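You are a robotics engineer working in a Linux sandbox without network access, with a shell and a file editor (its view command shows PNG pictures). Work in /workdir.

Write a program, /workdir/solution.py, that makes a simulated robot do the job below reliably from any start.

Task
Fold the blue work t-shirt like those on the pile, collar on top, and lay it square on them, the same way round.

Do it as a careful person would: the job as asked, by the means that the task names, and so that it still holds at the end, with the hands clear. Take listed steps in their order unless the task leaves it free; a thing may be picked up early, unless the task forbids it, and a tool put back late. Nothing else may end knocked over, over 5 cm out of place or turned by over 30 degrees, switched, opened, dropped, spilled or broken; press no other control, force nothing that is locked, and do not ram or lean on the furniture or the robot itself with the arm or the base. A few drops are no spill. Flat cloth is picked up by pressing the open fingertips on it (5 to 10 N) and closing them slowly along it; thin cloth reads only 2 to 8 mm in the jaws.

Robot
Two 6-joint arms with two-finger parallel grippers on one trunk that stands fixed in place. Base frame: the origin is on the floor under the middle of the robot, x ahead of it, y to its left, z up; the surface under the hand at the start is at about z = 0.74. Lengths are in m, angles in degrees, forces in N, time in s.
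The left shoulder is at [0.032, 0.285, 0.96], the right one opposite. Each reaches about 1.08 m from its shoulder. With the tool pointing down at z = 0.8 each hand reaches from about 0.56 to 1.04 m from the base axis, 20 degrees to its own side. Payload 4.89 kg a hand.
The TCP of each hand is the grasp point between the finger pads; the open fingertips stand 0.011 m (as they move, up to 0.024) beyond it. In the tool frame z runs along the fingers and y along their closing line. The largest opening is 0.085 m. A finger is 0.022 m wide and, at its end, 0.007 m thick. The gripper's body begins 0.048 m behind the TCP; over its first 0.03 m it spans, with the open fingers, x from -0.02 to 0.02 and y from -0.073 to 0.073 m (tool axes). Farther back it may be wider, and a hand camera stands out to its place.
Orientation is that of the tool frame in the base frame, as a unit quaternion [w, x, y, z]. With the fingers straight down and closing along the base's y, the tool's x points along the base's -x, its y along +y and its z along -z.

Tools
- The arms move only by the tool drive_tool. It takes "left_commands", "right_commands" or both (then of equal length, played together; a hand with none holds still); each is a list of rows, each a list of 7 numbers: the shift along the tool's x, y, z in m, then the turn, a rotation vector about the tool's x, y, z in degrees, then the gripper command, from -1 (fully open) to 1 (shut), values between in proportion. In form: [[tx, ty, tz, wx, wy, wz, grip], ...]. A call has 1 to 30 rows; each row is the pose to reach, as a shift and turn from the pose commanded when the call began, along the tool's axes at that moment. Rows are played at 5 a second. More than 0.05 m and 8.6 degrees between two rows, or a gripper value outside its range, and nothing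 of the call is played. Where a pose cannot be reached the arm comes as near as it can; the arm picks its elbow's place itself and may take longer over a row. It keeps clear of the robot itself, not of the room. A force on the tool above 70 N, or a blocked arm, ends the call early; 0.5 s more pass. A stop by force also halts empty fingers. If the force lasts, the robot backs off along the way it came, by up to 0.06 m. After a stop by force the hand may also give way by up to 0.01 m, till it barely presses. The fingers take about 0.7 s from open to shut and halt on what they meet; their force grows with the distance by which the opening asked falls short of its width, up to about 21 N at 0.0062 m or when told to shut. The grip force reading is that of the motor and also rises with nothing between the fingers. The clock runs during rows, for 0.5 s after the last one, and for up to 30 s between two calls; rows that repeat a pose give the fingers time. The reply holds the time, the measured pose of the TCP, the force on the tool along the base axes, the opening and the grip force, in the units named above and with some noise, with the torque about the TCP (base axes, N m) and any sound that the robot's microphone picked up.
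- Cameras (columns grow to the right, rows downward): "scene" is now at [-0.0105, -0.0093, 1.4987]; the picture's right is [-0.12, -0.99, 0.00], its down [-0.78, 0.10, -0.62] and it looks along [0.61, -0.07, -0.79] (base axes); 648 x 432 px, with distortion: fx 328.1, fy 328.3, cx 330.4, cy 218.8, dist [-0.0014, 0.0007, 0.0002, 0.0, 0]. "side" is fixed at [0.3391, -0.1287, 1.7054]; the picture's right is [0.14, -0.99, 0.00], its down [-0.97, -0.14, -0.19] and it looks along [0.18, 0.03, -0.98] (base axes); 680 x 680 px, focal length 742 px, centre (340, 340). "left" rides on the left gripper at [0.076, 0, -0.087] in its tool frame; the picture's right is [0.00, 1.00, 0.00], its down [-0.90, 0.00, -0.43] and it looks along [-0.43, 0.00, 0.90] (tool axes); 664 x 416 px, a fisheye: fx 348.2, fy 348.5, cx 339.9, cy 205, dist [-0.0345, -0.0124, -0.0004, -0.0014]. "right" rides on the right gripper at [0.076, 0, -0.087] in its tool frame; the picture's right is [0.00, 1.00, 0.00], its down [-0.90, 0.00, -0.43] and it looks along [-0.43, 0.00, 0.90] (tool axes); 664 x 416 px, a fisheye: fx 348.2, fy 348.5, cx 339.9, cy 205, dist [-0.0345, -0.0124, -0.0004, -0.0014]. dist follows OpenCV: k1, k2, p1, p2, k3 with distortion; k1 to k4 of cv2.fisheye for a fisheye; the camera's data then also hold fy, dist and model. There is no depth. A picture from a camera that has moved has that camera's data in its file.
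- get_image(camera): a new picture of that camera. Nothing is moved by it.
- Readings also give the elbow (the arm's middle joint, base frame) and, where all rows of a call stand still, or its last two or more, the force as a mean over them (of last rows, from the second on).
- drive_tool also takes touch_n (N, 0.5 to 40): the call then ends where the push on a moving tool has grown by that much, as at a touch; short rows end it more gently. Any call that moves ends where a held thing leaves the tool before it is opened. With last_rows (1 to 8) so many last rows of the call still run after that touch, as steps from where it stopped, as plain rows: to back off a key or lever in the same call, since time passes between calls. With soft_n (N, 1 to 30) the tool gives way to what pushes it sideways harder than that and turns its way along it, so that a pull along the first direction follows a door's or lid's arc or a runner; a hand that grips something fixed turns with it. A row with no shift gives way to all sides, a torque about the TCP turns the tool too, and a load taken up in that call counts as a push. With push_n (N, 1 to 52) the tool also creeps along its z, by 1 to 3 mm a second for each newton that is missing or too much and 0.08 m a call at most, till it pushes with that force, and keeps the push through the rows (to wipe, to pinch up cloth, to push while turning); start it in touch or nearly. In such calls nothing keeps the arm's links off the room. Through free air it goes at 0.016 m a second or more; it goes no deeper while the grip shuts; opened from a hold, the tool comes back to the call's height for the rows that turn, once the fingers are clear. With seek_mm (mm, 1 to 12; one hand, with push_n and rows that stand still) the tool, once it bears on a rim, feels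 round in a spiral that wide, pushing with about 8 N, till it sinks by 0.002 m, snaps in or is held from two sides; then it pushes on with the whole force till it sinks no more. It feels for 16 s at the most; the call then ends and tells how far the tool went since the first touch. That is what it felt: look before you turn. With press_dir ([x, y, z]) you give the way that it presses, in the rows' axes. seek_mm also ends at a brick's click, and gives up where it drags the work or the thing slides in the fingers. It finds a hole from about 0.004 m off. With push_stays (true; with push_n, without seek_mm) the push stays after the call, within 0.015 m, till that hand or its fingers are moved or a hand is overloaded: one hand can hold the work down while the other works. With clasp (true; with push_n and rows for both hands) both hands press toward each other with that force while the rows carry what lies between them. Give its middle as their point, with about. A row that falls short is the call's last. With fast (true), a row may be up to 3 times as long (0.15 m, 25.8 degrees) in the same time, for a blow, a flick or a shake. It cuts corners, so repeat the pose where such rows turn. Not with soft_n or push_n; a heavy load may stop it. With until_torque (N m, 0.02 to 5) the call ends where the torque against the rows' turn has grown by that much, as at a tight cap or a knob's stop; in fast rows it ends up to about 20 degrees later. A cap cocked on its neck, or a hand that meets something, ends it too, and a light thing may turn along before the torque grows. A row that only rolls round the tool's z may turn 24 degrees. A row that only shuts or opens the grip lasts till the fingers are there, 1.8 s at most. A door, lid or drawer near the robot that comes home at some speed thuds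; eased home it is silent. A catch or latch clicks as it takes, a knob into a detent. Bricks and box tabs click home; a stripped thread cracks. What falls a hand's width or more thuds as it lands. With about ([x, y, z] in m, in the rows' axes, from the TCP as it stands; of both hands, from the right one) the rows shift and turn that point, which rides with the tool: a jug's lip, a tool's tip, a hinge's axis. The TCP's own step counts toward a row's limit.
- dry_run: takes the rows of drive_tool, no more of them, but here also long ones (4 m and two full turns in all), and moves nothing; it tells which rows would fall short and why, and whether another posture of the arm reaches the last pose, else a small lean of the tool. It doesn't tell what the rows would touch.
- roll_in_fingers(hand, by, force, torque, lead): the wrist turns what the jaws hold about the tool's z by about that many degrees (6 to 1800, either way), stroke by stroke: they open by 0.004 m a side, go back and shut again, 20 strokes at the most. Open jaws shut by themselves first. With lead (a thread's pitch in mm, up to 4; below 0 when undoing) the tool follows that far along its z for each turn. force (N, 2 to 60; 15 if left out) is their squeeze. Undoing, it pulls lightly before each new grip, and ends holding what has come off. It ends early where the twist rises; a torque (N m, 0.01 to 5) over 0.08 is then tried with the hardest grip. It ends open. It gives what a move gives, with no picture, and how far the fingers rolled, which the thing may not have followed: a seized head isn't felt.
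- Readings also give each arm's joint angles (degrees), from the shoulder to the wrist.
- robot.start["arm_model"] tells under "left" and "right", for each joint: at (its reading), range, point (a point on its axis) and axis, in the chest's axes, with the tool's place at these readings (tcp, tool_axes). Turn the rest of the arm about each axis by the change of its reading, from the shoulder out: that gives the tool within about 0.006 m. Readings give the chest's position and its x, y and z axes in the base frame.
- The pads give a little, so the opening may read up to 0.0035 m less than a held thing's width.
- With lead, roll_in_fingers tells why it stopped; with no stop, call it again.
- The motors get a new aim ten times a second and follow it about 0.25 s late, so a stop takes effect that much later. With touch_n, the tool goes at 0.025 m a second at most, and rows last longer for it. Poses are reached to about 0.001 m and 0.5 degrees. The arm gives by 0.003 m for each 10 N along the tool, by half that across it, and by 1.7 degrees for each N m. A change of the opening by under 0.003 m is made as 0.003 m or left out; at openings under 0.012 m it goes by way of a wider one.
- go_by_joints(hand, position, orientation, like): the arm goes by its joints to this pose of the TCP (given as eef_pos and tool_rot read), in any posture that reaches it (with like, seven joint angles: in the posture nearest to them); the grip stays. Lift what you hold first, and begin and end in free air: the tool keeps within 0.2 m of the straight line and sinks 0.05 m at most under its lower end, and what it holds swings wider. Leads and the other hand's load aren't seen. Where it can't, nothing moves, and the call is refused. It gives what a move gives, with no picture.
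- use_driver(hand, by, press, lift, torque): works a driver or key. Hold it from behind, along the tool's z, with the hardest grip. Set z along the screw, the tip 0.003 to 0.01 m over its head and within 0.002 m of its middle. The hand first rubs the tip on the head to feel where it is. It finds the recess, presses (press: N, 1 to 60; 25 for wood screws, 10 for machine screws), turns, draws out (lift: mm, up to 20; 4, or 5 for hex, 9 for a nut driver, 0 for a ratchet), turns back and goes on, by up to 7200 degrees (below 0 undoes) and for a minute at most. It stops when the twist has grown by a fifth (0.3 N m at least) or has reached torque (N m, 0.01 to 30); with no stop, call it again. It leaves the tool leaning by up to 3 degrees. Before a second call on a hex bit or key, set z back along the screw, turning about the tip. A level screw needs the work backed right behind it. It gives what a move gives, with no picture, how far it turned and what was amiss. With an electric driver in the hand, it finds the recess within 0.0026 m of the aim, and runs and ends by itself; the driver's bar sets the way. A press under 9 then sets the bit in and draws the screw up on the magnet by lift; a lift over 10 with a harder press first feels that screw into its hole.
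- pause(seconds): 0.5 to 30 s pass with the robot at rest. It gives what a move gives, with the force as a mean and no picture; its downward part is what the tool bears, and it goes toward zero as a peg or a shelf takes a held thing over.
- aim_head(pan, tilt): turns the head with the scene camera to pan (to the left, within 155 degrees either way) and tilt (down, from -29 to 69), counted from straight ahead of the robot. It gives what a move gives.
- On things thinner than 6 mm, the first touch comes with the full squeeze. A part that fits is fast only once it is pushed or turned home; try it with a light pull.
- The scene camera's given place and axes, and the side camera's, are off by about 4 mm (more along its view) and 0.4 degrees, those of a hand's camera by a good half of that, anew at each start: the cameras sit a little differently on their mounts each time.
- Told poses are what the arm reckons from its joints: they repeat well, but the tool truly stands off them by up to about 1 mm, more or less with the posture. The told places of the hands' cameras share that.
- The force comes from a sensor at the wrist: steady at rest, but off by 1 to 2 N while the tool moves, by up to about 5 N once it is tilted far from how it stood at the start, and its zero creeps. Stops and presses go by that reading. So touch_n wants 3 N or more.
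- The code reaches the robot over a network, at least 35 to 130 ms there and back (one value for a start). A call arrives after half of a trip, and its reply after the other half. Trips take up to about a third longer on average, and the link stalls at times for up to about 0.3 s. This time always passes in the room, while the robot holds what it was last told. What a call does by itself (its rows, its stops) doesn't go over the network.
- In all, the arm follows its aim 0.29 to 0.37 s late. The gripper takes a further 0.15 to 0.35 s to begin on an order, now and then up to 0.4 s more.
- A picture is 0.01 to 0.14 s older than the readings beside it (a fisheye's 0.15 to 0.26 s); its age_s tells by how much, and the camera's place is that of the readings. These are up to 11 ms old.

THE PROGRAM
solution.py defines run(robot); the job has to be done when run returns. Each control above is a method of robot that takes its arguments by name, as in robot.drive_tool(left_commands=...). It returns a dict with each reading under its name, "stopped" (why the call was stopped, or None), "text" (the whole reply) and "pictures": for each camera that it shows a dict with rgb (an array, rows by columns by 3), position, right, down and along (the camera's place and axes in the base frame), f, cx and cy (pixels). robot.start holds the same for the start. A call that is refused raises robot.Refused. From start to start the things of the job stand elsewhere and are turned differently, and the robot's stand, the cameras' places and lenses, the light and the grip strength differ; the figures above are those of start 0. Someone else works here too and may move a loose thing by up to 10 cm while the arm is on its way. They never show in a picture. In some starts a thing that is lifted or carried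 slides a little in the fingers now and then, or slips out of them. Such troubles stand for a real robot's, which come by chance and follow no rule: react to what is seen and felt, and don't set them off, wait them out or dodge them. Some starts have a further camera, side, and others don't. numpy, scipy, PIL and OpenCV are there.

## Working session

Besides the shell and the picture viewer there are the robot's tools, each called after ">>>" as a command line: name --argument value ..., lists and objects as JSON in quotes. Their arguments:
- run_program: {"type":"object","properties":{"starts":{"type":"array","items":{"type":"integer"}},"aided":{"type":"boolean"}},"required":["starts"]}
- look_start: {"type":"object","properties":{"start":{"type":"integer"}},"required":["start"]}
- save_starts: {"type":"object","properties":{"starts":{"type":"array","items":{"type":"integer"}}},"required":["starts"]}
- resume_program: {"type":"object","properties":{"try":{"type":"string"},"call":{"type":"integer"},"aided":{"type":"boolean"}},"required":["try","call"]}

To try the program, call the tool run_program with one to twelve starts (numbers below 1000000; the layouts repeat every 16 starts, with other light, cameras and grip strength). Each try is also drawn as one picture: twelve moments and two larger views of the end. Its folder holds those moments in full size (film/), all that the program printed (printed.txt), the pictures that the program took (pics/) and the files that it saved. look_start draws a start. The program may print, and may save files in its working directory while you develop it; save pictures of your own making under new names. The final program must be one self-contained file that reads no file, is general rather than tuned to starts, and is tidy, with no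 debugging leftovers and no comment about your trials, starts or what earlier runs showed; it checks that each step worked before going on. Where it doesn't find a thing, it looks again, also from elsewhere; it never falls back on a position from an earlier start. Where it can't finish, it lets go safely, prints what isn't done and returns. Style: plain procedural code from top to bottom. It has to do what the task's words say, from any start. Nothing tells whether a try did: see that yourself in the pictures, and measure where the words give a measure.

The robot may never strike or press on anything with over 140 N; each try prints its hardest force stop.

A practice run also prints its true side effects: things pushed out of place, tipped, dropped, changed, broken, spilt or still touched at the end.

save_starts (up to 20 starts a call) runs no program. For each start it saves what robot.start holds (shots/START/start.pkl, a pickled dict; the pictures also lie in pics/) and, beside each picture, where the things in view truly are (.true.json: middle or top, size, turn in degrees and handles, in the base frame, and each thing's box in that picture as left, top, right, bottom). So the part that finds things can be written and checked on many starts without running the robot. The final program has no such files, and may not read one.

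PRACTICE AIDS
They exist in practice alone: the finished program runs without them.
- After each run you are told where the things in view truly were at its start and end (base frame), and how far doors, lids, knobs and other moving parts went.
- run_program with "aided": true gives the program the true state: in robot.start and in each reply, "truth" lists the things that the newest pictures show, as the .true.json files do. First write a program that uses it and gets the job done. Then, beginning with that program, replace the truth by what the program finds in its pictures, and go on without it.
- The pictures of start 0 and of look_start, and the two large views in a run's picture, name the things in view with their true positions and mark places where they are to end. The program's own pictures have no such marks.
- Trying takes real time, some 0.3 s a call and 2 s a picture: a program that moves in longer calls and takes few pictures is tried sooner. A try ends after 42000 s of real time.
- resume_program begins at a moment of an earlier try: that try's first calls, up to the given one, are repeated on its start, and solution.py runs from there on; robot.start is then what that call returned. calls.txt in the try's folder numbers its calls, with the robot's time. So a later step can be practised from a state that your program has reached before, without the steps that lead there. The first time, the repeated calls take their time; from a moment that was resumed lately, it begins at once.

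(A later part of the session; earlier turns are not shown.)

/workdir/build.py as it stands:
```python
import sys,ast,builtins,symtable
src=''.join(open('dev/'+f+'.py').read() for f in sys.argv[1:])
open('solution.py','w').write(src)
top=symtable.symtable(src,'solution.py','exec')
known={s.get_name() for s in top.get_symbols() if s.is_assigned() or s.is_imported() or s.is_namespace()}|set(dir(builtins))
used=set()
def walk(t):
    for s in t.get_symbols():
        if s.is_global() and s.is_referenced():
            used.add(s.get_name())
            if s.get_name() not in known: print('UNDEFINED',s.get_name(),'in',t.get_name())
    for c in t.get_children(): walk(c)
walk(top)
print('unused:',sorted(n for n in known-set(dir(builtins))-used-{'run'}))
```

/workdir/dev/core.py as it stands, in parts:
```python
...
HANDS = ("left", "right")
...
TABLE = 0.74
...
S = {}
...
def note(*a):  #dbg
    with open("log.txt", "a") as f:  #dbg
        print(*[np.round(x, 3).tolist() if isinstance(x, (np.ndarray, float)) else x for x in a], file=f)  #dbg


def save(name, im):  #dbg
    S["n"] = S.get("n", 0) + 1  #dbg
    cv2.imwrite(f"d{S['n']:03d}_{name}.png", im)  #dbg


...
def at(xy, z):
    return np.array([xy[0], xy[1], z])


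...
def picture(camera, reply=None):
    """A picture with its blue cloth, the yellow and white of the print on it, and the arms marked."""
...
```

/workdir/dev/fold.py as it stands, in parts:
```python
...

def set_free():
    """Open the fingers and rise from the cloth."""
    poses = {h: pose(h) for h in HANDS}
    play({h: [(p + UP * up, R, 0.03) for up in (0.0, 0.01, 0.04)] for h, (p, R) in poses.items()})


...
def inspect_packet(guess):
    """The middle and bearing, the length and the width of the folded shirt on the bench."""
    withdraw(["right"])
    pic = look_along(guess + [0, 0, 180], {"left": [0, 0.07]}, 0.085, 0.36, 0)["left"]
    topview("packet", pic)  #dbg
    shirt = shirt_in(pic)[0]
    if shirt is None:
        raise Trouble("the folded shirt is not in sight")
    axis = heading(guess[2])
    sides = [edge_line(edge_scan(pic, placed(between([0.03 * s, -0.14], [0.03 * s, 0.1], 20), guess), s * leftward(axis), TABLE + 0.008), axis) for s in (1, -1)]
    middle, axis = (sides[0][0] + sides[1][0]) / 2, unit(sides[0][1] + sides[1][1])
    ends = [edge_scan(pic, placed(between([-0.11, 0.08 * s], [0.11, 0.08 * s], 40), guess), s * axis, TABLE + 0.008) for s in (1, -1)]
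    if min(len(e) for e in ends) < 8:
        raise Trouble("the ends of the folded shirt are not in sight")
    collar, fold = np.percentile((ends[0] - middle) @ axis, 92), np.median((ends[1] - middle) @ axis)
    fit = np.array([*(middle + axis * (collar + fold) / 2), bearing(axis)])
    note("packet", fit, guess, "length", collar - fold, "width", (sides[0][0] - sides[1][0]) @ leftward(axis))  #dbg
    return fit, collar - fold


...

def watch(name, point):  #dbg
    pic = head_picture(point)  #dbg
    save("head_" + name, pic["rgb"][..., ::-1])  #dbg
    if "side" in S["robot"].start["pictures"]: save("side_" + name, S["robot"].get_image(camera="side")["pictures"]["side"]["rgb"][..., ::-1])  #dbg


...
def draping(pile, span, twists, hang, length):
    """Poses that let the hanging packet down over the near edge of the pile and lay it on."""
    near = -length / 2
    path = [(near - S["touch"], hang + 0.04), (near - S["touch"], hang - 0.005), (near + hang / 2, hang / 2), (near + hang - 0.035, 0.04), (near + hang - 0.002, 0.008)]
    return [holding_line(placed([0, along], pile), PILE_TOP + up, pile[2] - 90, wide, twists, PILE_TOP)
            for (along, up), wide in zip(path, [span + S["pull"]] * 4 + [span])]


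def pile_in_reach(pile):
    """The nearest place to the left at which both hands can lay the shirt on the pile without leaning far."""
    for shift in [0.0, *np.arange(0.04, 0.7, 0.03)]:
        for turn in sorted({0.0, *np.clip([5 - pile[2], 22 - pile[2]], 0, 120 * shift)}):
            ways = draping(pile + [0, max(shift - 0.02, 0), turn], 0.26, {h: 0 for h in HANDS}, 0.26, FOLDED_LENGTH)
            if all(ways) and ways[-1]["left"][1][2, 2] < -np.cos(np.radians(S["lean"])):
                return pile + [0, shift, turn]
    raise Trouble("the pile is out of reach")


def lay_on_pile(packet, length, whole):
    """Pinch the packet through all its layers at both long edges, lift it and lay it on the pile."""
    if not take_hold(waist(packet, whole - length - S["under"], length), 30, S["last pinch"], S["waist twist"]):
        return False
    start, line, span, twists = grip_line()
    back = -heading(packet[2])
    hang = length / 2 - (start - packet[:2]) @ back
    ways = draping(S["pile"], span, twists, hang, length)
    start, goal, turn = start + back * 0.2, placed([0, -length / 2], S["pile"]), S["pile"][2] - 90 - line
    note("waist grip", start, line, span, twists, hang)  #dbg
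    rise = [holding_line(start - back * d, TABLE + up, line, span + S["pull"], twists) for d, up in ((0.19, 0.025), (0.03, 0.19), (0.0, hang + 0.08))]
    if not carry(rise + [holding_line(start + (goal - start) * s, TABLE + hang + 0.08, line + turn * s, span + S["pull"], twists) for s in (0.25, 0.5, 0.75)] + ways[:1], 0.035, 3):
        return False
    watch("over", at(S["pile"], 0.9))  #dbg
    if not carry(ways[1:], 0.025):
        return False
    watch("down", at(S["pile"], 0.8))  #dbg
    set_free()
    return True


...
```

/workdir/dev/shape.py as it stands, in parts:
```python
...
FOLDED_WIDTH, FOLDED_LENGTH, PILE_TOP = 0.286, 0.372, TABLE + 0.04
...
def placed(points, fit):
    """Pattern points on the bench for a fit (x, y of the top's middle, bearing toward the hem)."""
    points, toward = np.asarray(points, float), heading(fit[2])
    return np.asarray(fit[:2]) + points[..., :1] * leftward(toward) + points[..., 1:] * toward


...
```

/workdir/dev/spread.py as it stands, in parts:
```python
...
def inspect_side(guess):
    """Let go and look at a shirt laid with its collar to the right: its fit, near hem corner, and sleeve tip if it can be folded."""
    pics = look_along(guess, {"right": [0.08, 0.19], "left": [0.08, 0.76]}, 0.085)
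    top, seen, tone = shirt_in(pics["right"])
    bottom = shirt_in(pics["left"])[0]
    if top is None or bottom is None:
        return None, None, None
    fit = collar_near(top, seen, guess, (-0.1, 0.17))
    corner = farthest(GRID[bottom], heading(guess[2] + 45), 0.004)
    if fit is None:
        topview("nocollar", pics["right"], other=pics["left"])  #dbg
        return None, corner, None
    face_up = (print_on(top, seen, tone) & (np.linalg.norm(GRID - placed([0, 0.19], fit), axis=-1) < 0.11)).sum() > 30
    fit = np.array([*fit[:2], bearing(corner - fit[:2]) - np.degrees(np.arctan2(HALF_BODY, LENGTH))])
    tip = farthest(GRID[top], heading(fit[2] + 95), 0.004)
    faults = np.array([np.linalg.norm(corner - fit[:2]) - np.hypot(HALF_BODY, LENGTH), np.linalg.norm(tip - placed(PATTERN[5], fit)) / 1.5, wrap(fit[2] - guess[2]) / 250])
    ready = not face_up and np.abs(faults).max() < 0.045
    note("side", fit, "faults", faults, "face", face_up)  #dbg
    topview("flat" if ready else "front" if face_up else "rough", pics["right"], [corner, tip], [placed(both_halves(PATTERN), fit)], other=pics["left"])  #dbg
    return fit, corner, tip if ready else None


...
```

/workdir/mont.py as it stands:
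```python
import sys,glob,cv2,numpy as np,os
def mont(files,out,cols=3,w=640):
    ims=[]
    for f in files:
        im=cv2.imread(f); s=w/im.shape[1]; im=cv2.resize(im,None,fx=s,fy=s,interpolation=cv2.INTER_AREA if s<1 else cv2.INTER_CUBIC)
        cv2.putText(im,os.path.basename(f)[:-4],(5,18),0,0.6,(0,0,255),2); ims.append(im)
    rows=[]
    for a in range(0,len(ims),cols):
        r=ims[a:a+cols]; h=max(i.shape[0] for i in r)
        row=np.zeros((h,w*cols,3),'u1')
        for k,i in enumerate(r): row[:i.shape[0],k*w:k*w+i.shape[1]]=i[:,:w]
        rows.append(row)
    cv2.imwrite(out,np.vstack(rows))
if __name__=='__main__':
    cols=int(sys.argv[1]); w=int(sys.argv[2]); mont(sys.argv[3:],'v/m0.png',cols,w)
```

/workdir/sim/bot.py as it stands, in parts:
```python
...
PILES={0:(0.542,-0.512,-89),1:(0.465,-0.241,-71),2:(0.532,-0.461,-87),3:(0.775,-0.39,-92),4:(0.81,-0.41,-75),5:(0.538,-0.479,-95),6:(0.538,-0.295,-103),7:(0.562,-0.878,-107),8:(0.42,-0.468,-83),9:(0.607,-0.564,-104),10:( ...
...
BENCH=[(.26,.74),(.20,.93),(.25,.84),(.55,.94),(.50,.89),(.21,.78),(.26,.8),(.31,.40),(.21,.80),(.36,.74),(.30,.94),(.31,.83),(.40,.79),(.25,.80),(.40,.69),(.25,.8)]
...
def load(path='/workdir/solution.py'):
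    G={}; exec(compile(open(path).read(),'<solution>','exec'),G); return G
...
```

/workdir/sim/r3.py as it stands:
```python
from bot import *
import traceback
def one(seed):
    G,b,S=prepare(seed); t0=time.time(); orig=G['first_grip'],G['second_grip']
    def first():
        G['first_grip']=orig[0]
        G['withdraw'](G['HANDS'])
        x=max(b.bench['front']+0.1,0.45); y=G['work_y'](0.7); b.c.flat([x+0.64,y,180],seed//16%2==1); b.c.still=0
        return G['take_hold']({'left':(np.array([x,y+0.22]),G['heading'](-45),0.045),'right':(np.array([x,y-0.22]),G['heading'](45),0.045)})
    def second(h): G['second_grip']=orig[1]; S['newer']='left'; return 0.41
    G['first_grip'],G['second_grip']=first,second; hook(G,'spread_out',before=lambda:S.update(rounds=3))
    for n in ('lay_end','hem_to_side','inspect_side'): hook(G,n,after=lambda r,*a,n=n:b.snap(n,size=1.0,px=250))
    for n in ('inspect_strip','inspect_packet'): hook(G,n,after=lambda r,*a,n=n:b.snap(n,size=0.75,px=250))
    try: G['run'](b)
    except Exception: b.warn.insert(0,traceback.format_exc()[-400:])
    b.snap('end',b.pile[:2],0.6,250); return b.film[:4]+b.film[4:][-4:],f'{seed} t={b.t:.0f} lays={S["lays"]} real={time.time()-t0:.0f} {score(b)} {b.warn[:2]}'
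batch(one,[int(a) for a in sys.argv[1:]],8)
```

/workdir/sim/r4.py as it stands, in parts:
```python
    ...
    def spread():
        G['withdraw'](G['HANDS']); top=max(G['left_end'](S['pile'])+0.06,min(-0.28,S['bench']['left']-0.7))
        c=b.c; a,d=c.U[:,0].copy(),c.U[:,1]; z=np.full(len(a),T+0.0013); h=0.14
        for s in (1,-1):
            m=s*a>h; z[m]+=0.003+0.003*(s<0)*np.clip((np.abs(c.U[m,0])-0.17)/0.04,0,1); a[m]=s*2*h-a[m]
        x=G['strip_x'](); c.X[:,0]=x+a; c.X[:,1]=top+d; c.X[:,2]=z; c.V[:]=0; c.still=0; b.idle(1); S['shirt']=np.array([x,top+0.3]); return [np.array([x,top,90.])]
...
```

View /workdir/v/m0.png

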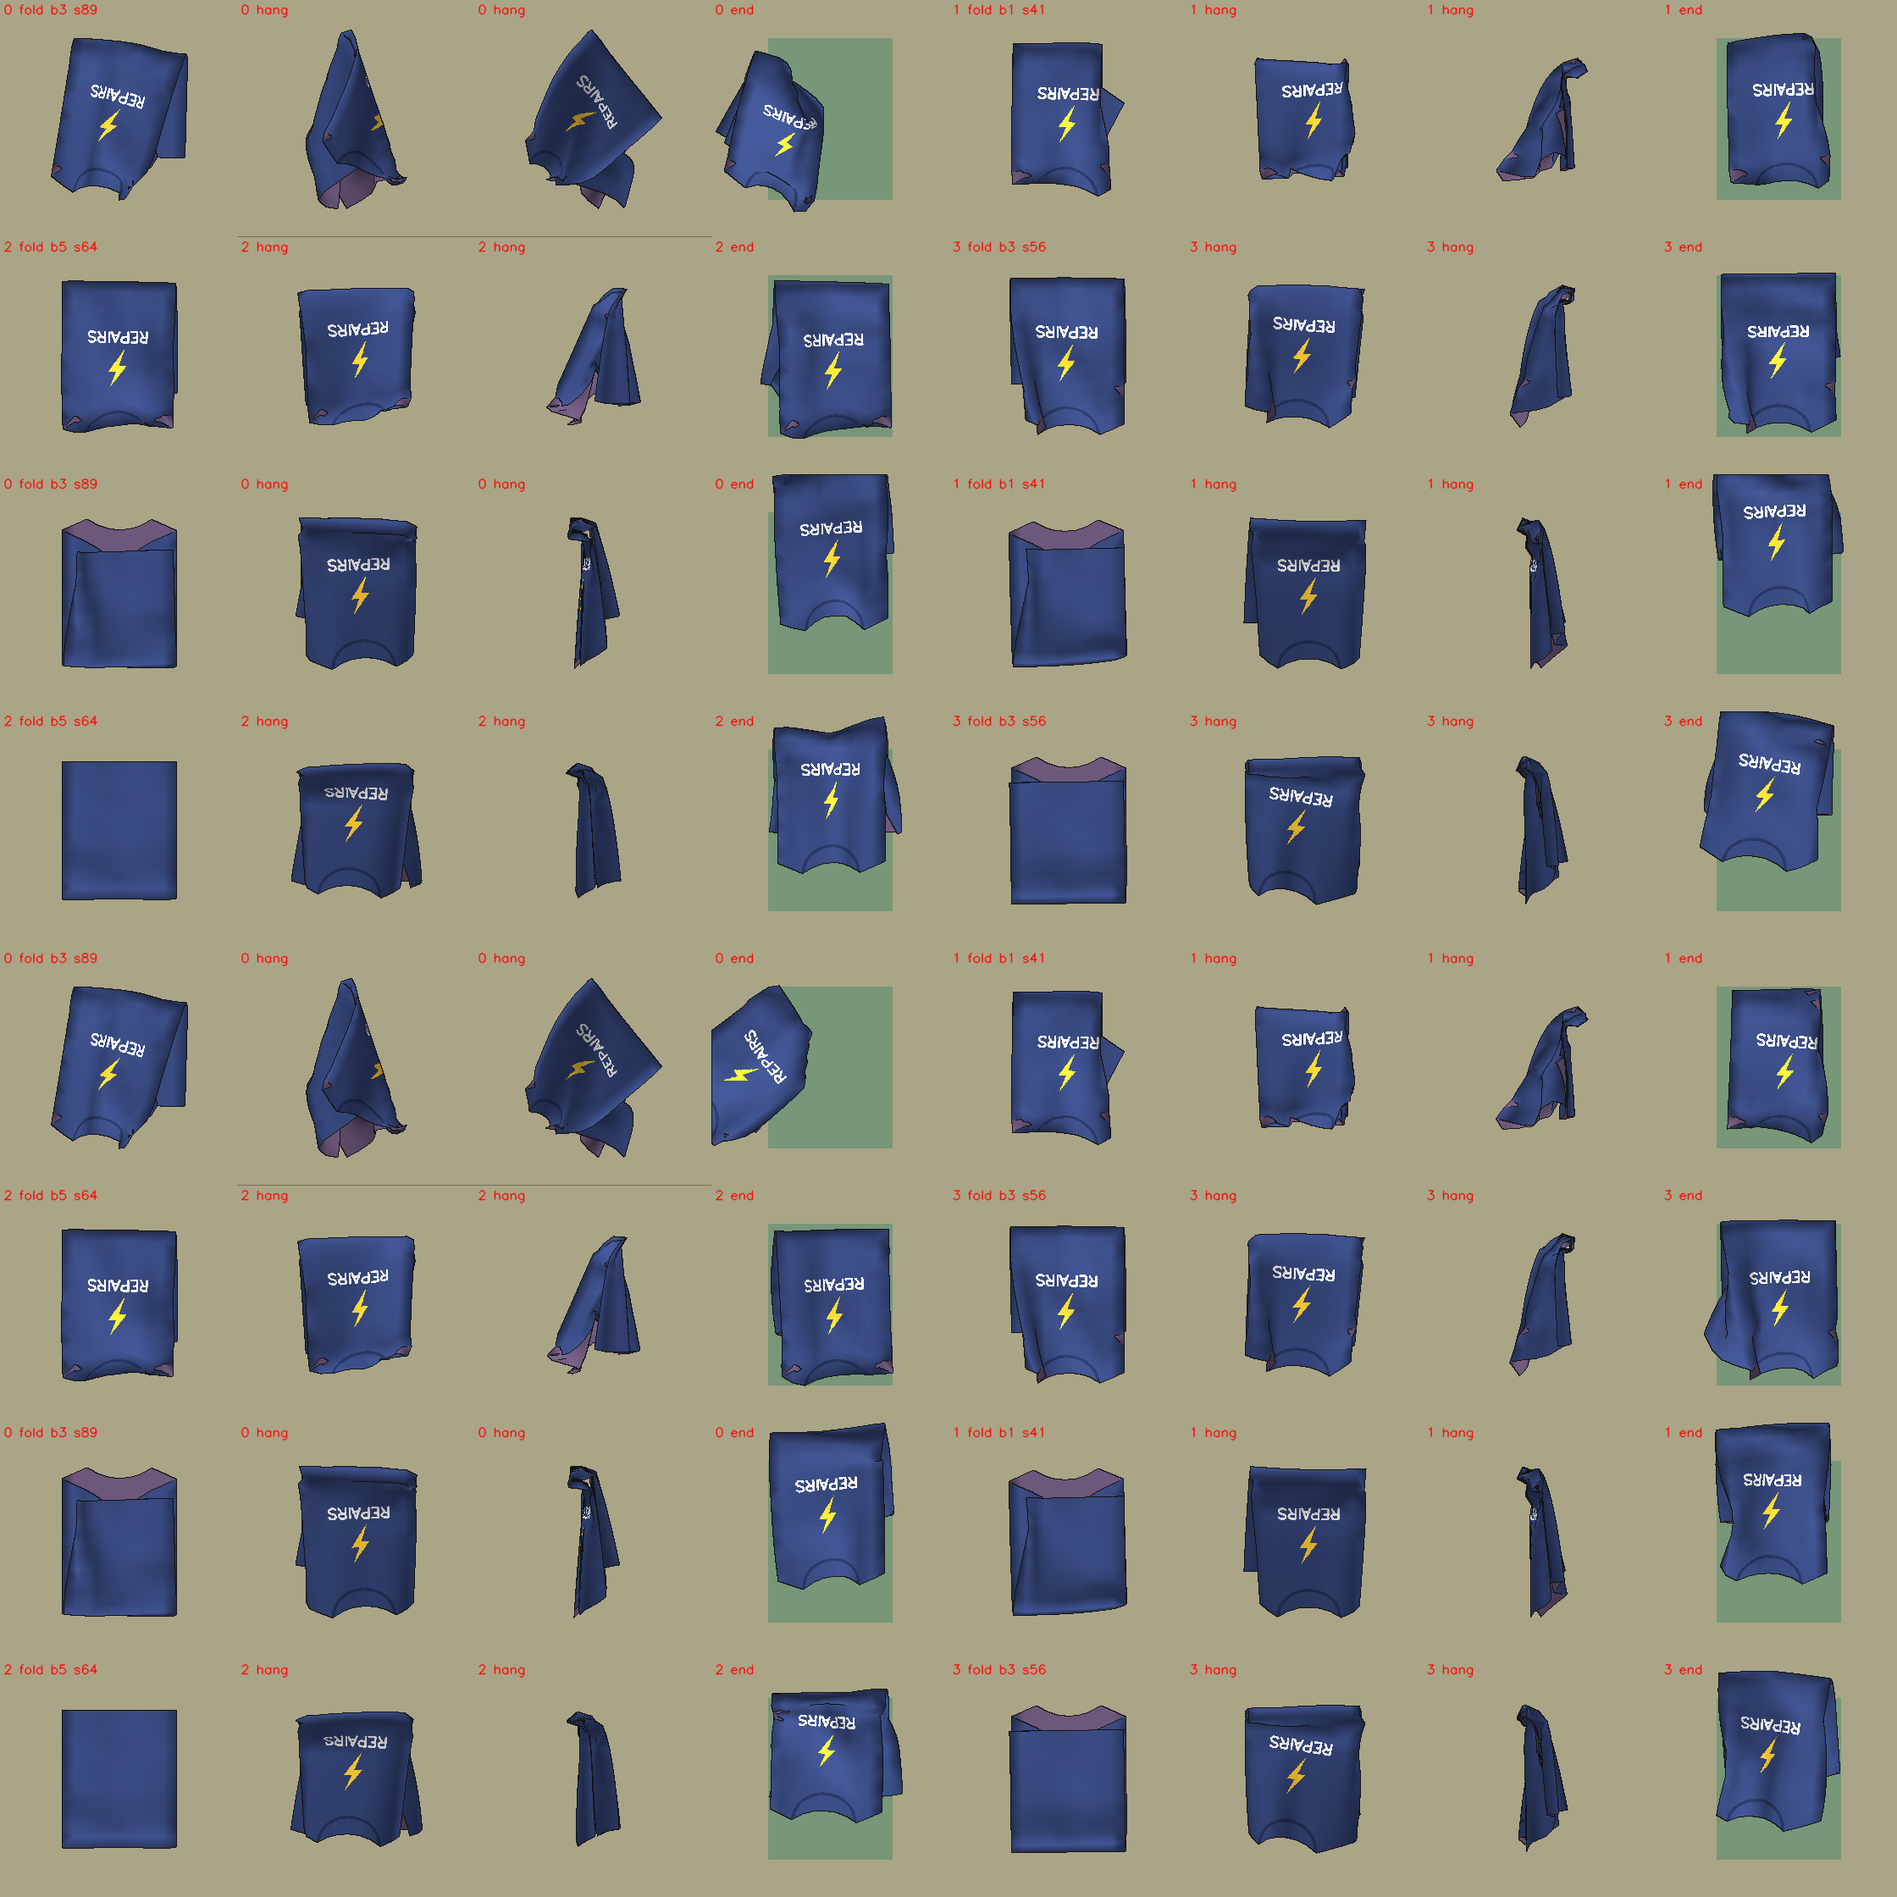

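```bash
cd /workdir; python3 - <<'E'
p='dev/fold.py'; s=open(p).read()
s=s.replace('''            ways = draping(pile + [0, max(shift - 0.02, 0), turn], 0.26, {h: 0 for h in HANDS}, 0.26, FOLDED_LENGTH)''','''            ways = draping(pile + [-0.12 * shift * (pile[2] > 0), max(shift - 0.02, 0), turn], 0.24, {h: S["waist twist"] for h in HANDS}, 0.25, FOLDED_LENGTH + 0.02)''')
open(p,'w').write(s)
E
python3 build.py core shape survey grip spread fold; cd sim; export OMP_NUM_THREADS=1 OPENBLAS_NUM_THREADS=1; timeout 560 python3 r4.py 0 8 2>&1 | cut -c1-600; cd ..;  grep -h "strip\|target" /tmp/s0/log.txt; python3 mont.py 2 900 /tmp/s0/d00[1-2]*.png /tmp/s8/d00[1-2]*.png
python3 - <<'E'
import sys; sys.path.insert(0,'/workdir/sim')
from bot import *
G=load(); S=G['S']
for k in range(16):
    out=[]
    for tw in (0,90):
        pile=np.array(PILES[k])+[0,0,90]; S.update(bench={'front':BENCH[k][0],'back':BENCH[k][0]+0.79,'left':BENCH[k][1],'right':pile[1]-0.47},pull=0.008,touch=0.012,lean=50); S['waist twist']=tw
        try: out.append((G['pile_in_reach'](pile)-pile).round(2))
        except Exception as e: out.append(str(e))
    print(k,out)
E
```

```text
unused: ['clearance', 'side_line']
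/workdir/sim/bot.py:165: RuntimeWarning: invalid value encountered in scalar divide
  return f"far {100*(u.max()-.186):+.1f} near {100*(-u.min()-.186):+.1f} left {100*(v.max()-.143):+.1f} right {100*(-v.min()-.143):+.1f} neck {100*(n@[-np.sin(a),np.cos(a)]):+.1f} fill {m.sum()/np.prod(box[1]):.2f} front {(o[...,3]<0).sum()/m.sum():.2f} top {100*(c.X[:,2].max()-0.779):.1f}"
the ends of the folded shirt are not in sight
0 t=33 real=7 far +3.6 near -13.5 left +85.8 right -79.6 neck +98.5 fill nan front nan top 9.3 home [0. 0. 0.] [] ['pile goal [0.542, -0.512, 1.0]\n', 'TROUBLE the ends of the folded shirt are not in sight\n'] (0, 0, 0)
8 t=83 real=28 far +0.6 near -0.2 left +1.0 right -0.7 neck +2.0 fill 0.89 front 0.97 top 5.8 home [0. 0. 0.] [] ['pile goal [0.42, -0.218, 7.0]\n'] (0, 90, 0)
strip side 1 [(0.07, 0.107), (0.12, 0.108), (0.16, 0.108), (0.21, 0.11), (0.25, 0.11), (0.43, 0.108), (0.47, 0.11), (0.5, 0.11), (0.54, 0.112), (0.58, 0.112)]
strip side -1 [(0.07, -0.129), (0.12, -0.129), (0.16, -0.13), (0.21, -0.131), (0.25, -0.131), (0.46, -0.114), (0.49, -0.111), (0.53, -0.107), (0.56, -0.106), (0.6, -0.105)]
strip [0.626, -0.279, 91.846] length 0.642 width 0.229
target left [0.535, -0.266] [-0.032, 0.999] 0 -> [0.534, -0.261] [-0.032, 0.999]
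target right [0.706, -0.261] [-0.032, 0.999] 0 -> [0.706, -0.256] [-0.032, 0.999]
0 [array([0., 0., 0.]), array([0., 0., 0.])]
1 [array([0., 0., 0.]), array([0., 0., 0.])]
2 [array([0., 0., 0.]), array([0., 0., 0.])]
3 [array([0., 0., 0.]), array([0., 0., 0.])]
4 [array([0., 0., 0.]), array([0., 0., 0.])]
5 [array([0., 0., 0.]), array([0., 0., 0.])]
6 [array([0., 0., 0.]), array([0., 0., 0.])]
7 [array([ 0.  ,  0.31, 22.  ]), array([0.  , 0.34, 0.  ])]
8 [array([0.  , 0.25, 0.  ]), array([0.  , 0.25, 0.  ])]
9 [array([0.  , 0.04, 4.8 ]), array([0.  , 0.04, 4.8 ])]
10 [array([0., 0., 0.]), array([0., 0., 0.])]
11 [array([0., 0., 0.]), array([0., 0., 0.])]
12 [array([0., 0., 0.]), array([0., 0., 0.])]
13 [array([0., 0., 0.]), array([0., 0., 0.])]
14 [array([0. , 0.1, 0. ]), array([0.  , 0.07, 5.  ])]
15 [array([0., 0., 0.]), array([0., 0., 0.])]
```

View /workdir/v/m0.png

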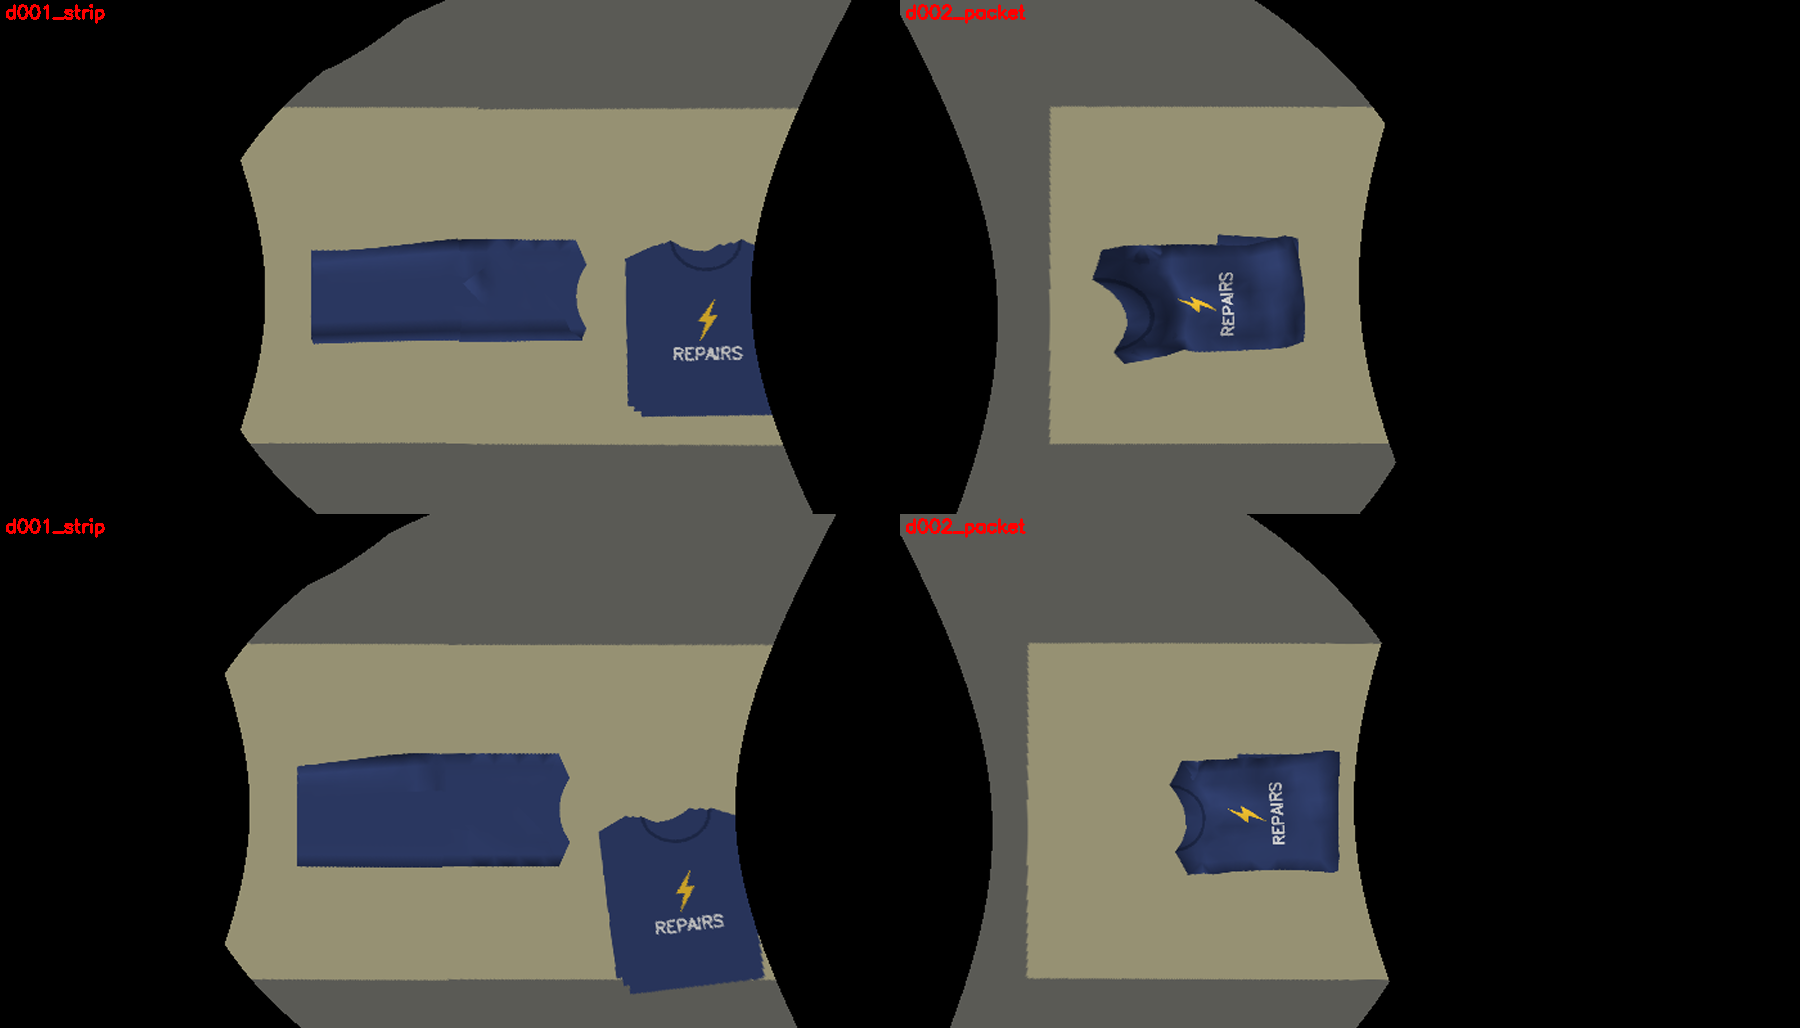

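```bash
cd /workdir; python3 - <<'E'
p='dev/fold.py'; s=open(p).read()
s=s.replace('{"left": [0, 0.07]}, 0.085, 0.36, 0)','{"left": [0, 0.09]}, 0.085, 0.38, 0)')
s=s.replace('''    set_free()
    return np.array([*(far +''','''    watch("near", at(placed([0, 0.3], fit), TABLE))  #dbg
    set_free()
    return np.array([*(far +''')
s=s.replace('''    watch("over", at(S["pile"], 0.9))  #dbg''','''    watch("over", at(S["pile"], 0.9))  #dbg
    watch_hands("over")  #dbg''')
s=s.replace('''    watch("down", at(S["pile"], 0.8))  #dbg''','''    watch("down", at(S["pile"], 0.8))  #dbg
    watch_hands("down")  #dbg''')
s=s.replace('''def watch(name, point):  #dbg''','''def watch_hands(name):  #dbg
    for h in HANDS: save(h + "_" + name, picture(h)["rgb"][..., ::-1])  #dbg


def watch(name, point):  #dbg''')
open(p,'w').write(s)
p='dev/spread.py'; s=open(p).read()
s=s.replace('''    note("side", fit,''','''    ready = ready or (not face_up and S["lays"] >= 6 and np.abs(faults).max() < 0.08)  #dbg
    note("side", fit,''')
open(p,'w').write(s)
E
python3 build.py core shape survey grip spread fold; cd sim; export OMP_NUM_THREADS=1 OPENBLAS_NUM_THREADS=1; timeout 560 python3 r3.py 1 3 7 14 16 29 2>&1 | cut -c1-500; grep -h "collar \|^side\|TROUBLE\|no grasp" /tmp/s{1,3,7,14,16,29}/log.txt
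```

```text
unused: ['clearance', 'side_line']
/workdir/sim/bot.py:165: RuntimeWarning: invalid value encountered in scalar divide
  return f"far {100*(u.max()-.186):+.1f} near {100*(-u.min()-.186):+.1f} left {100*(v.max()-.143):+.1f} right {100*(-v.min()-.143):+.1f} neck {100*(n@[-np.sin(a),np.cos(a)]):+.1f} fill {m.sum()/np.prod(box[1]):.2f} front {(o[...,3]<0).sum()/m.sum():.2f} top {100*(c.X[:,2].max()-0.779):.1f}"
the shirt could not be spread out
the shirt could not be spread out
the shirt could not be spread out
the shirt could not be spread out
1 t=128 lays=2 real=27 far +2.1 near -2.2 left +2.8 right +0.4 neck +4.4 fill 0.90 front 0.99 top 6.5 []
3 t=99 lays=3 real=20 far +8.9 near +9.4 left +95.0 right -68.4 neck +70.9 fill nan front nan top 1.7 []
7 t=87 lays=3 real=19 far -10.3 near +33.1 left +108.5 right -75.1 neck +64.4 fill nan front nan top 3.5 []
14 t=143 lays=2 real=34 far -6.6 near +1.9 left +0.9 right +2.3 neck +3.1 fill 0.85 front 0.99 top 10.4 []
16 t=84 lays=3 real=20 far +9.1 near -8.2 left +78.3 right -37.7 neck +33.5 fill 0.66 front 0.39 top 5.1 []
29 t=85 lays=3 real=19 far +31.7 near -12.6 left +70.4 right -34.4 neck +25.3 fill 0.42 front 0.22 top 1.2 []
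collar [0.421, 0.272, 0.0] error 0.673 guess [0.424, 0.271, 0.0]
collar [0.74, 0.045, 88.5] error 1.703 guess [0.725, 0.015, 90.0]
side [0.74, 0.045, 91.142] faults [-0.031, 0.013, 0.005] face False
collar [0.559, 0.084, 7.0] error 3.034 guess [0.55, 0.09, 0.0]
TROUBLE the shirt could not be spread out
collar [0.676, 0.036, -3.5] error 1.133 guess [0.667, -0.0, 0.0]
collar [0.609, -0.251, 84.5] error 3.263 guess [0.725, -0.3, 90.0]
side [0.609, -0.251, 85.11] faults [-0.046, 0.021, -0.02] face False
collar [0.609, -0.235, 84.0] error 1.783 guess [0.725, -0.3, 90.0]
side [0.609, -0.235, 75.783] faults [-0.03, 0.019, -0.057] face True
TROUBLE the shirt could not be spread out
collar [0.608, 0.004, 7.5] error 1.198 guess [0.607, 0.0, 0.0]
collar [0.665, -0.25, 80.5] error 1.119 guess [0.775, -0.28, 90.0]
side [0.665, -0.25, 79.78] faults [-0.015, 0.041, -0.041] face False
collar [0.245, -0.027, 11.5] error 2.656 guess [0.265, 0.0, 0.0]
no grasp {'right': (array([0.24610589, 0.11915457]), array([0.85264016, 0.52249856]), 0)}
TROUBLE the shirt could not be spread out
collar [0.476, 0.075, -1.0] error 0.763 guess [0.475, 0.063, 0.0]
collar [0.753, -0.163, 86.0] error 2.193 guess [0.725, -0.191, 90.0]
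side [0.753, -0.163, 92.047] faults [-0.03, 0.029, 0.008] face True
collar [0.721, -0.167, 79.0] error 2.339 guess [0.725, -0.191, 90.0]
side [0.721, -0.167, 74.309] faults [-0.065, 0.022, -0.063] face False
TROUBLE the shirt could not be spread out
```

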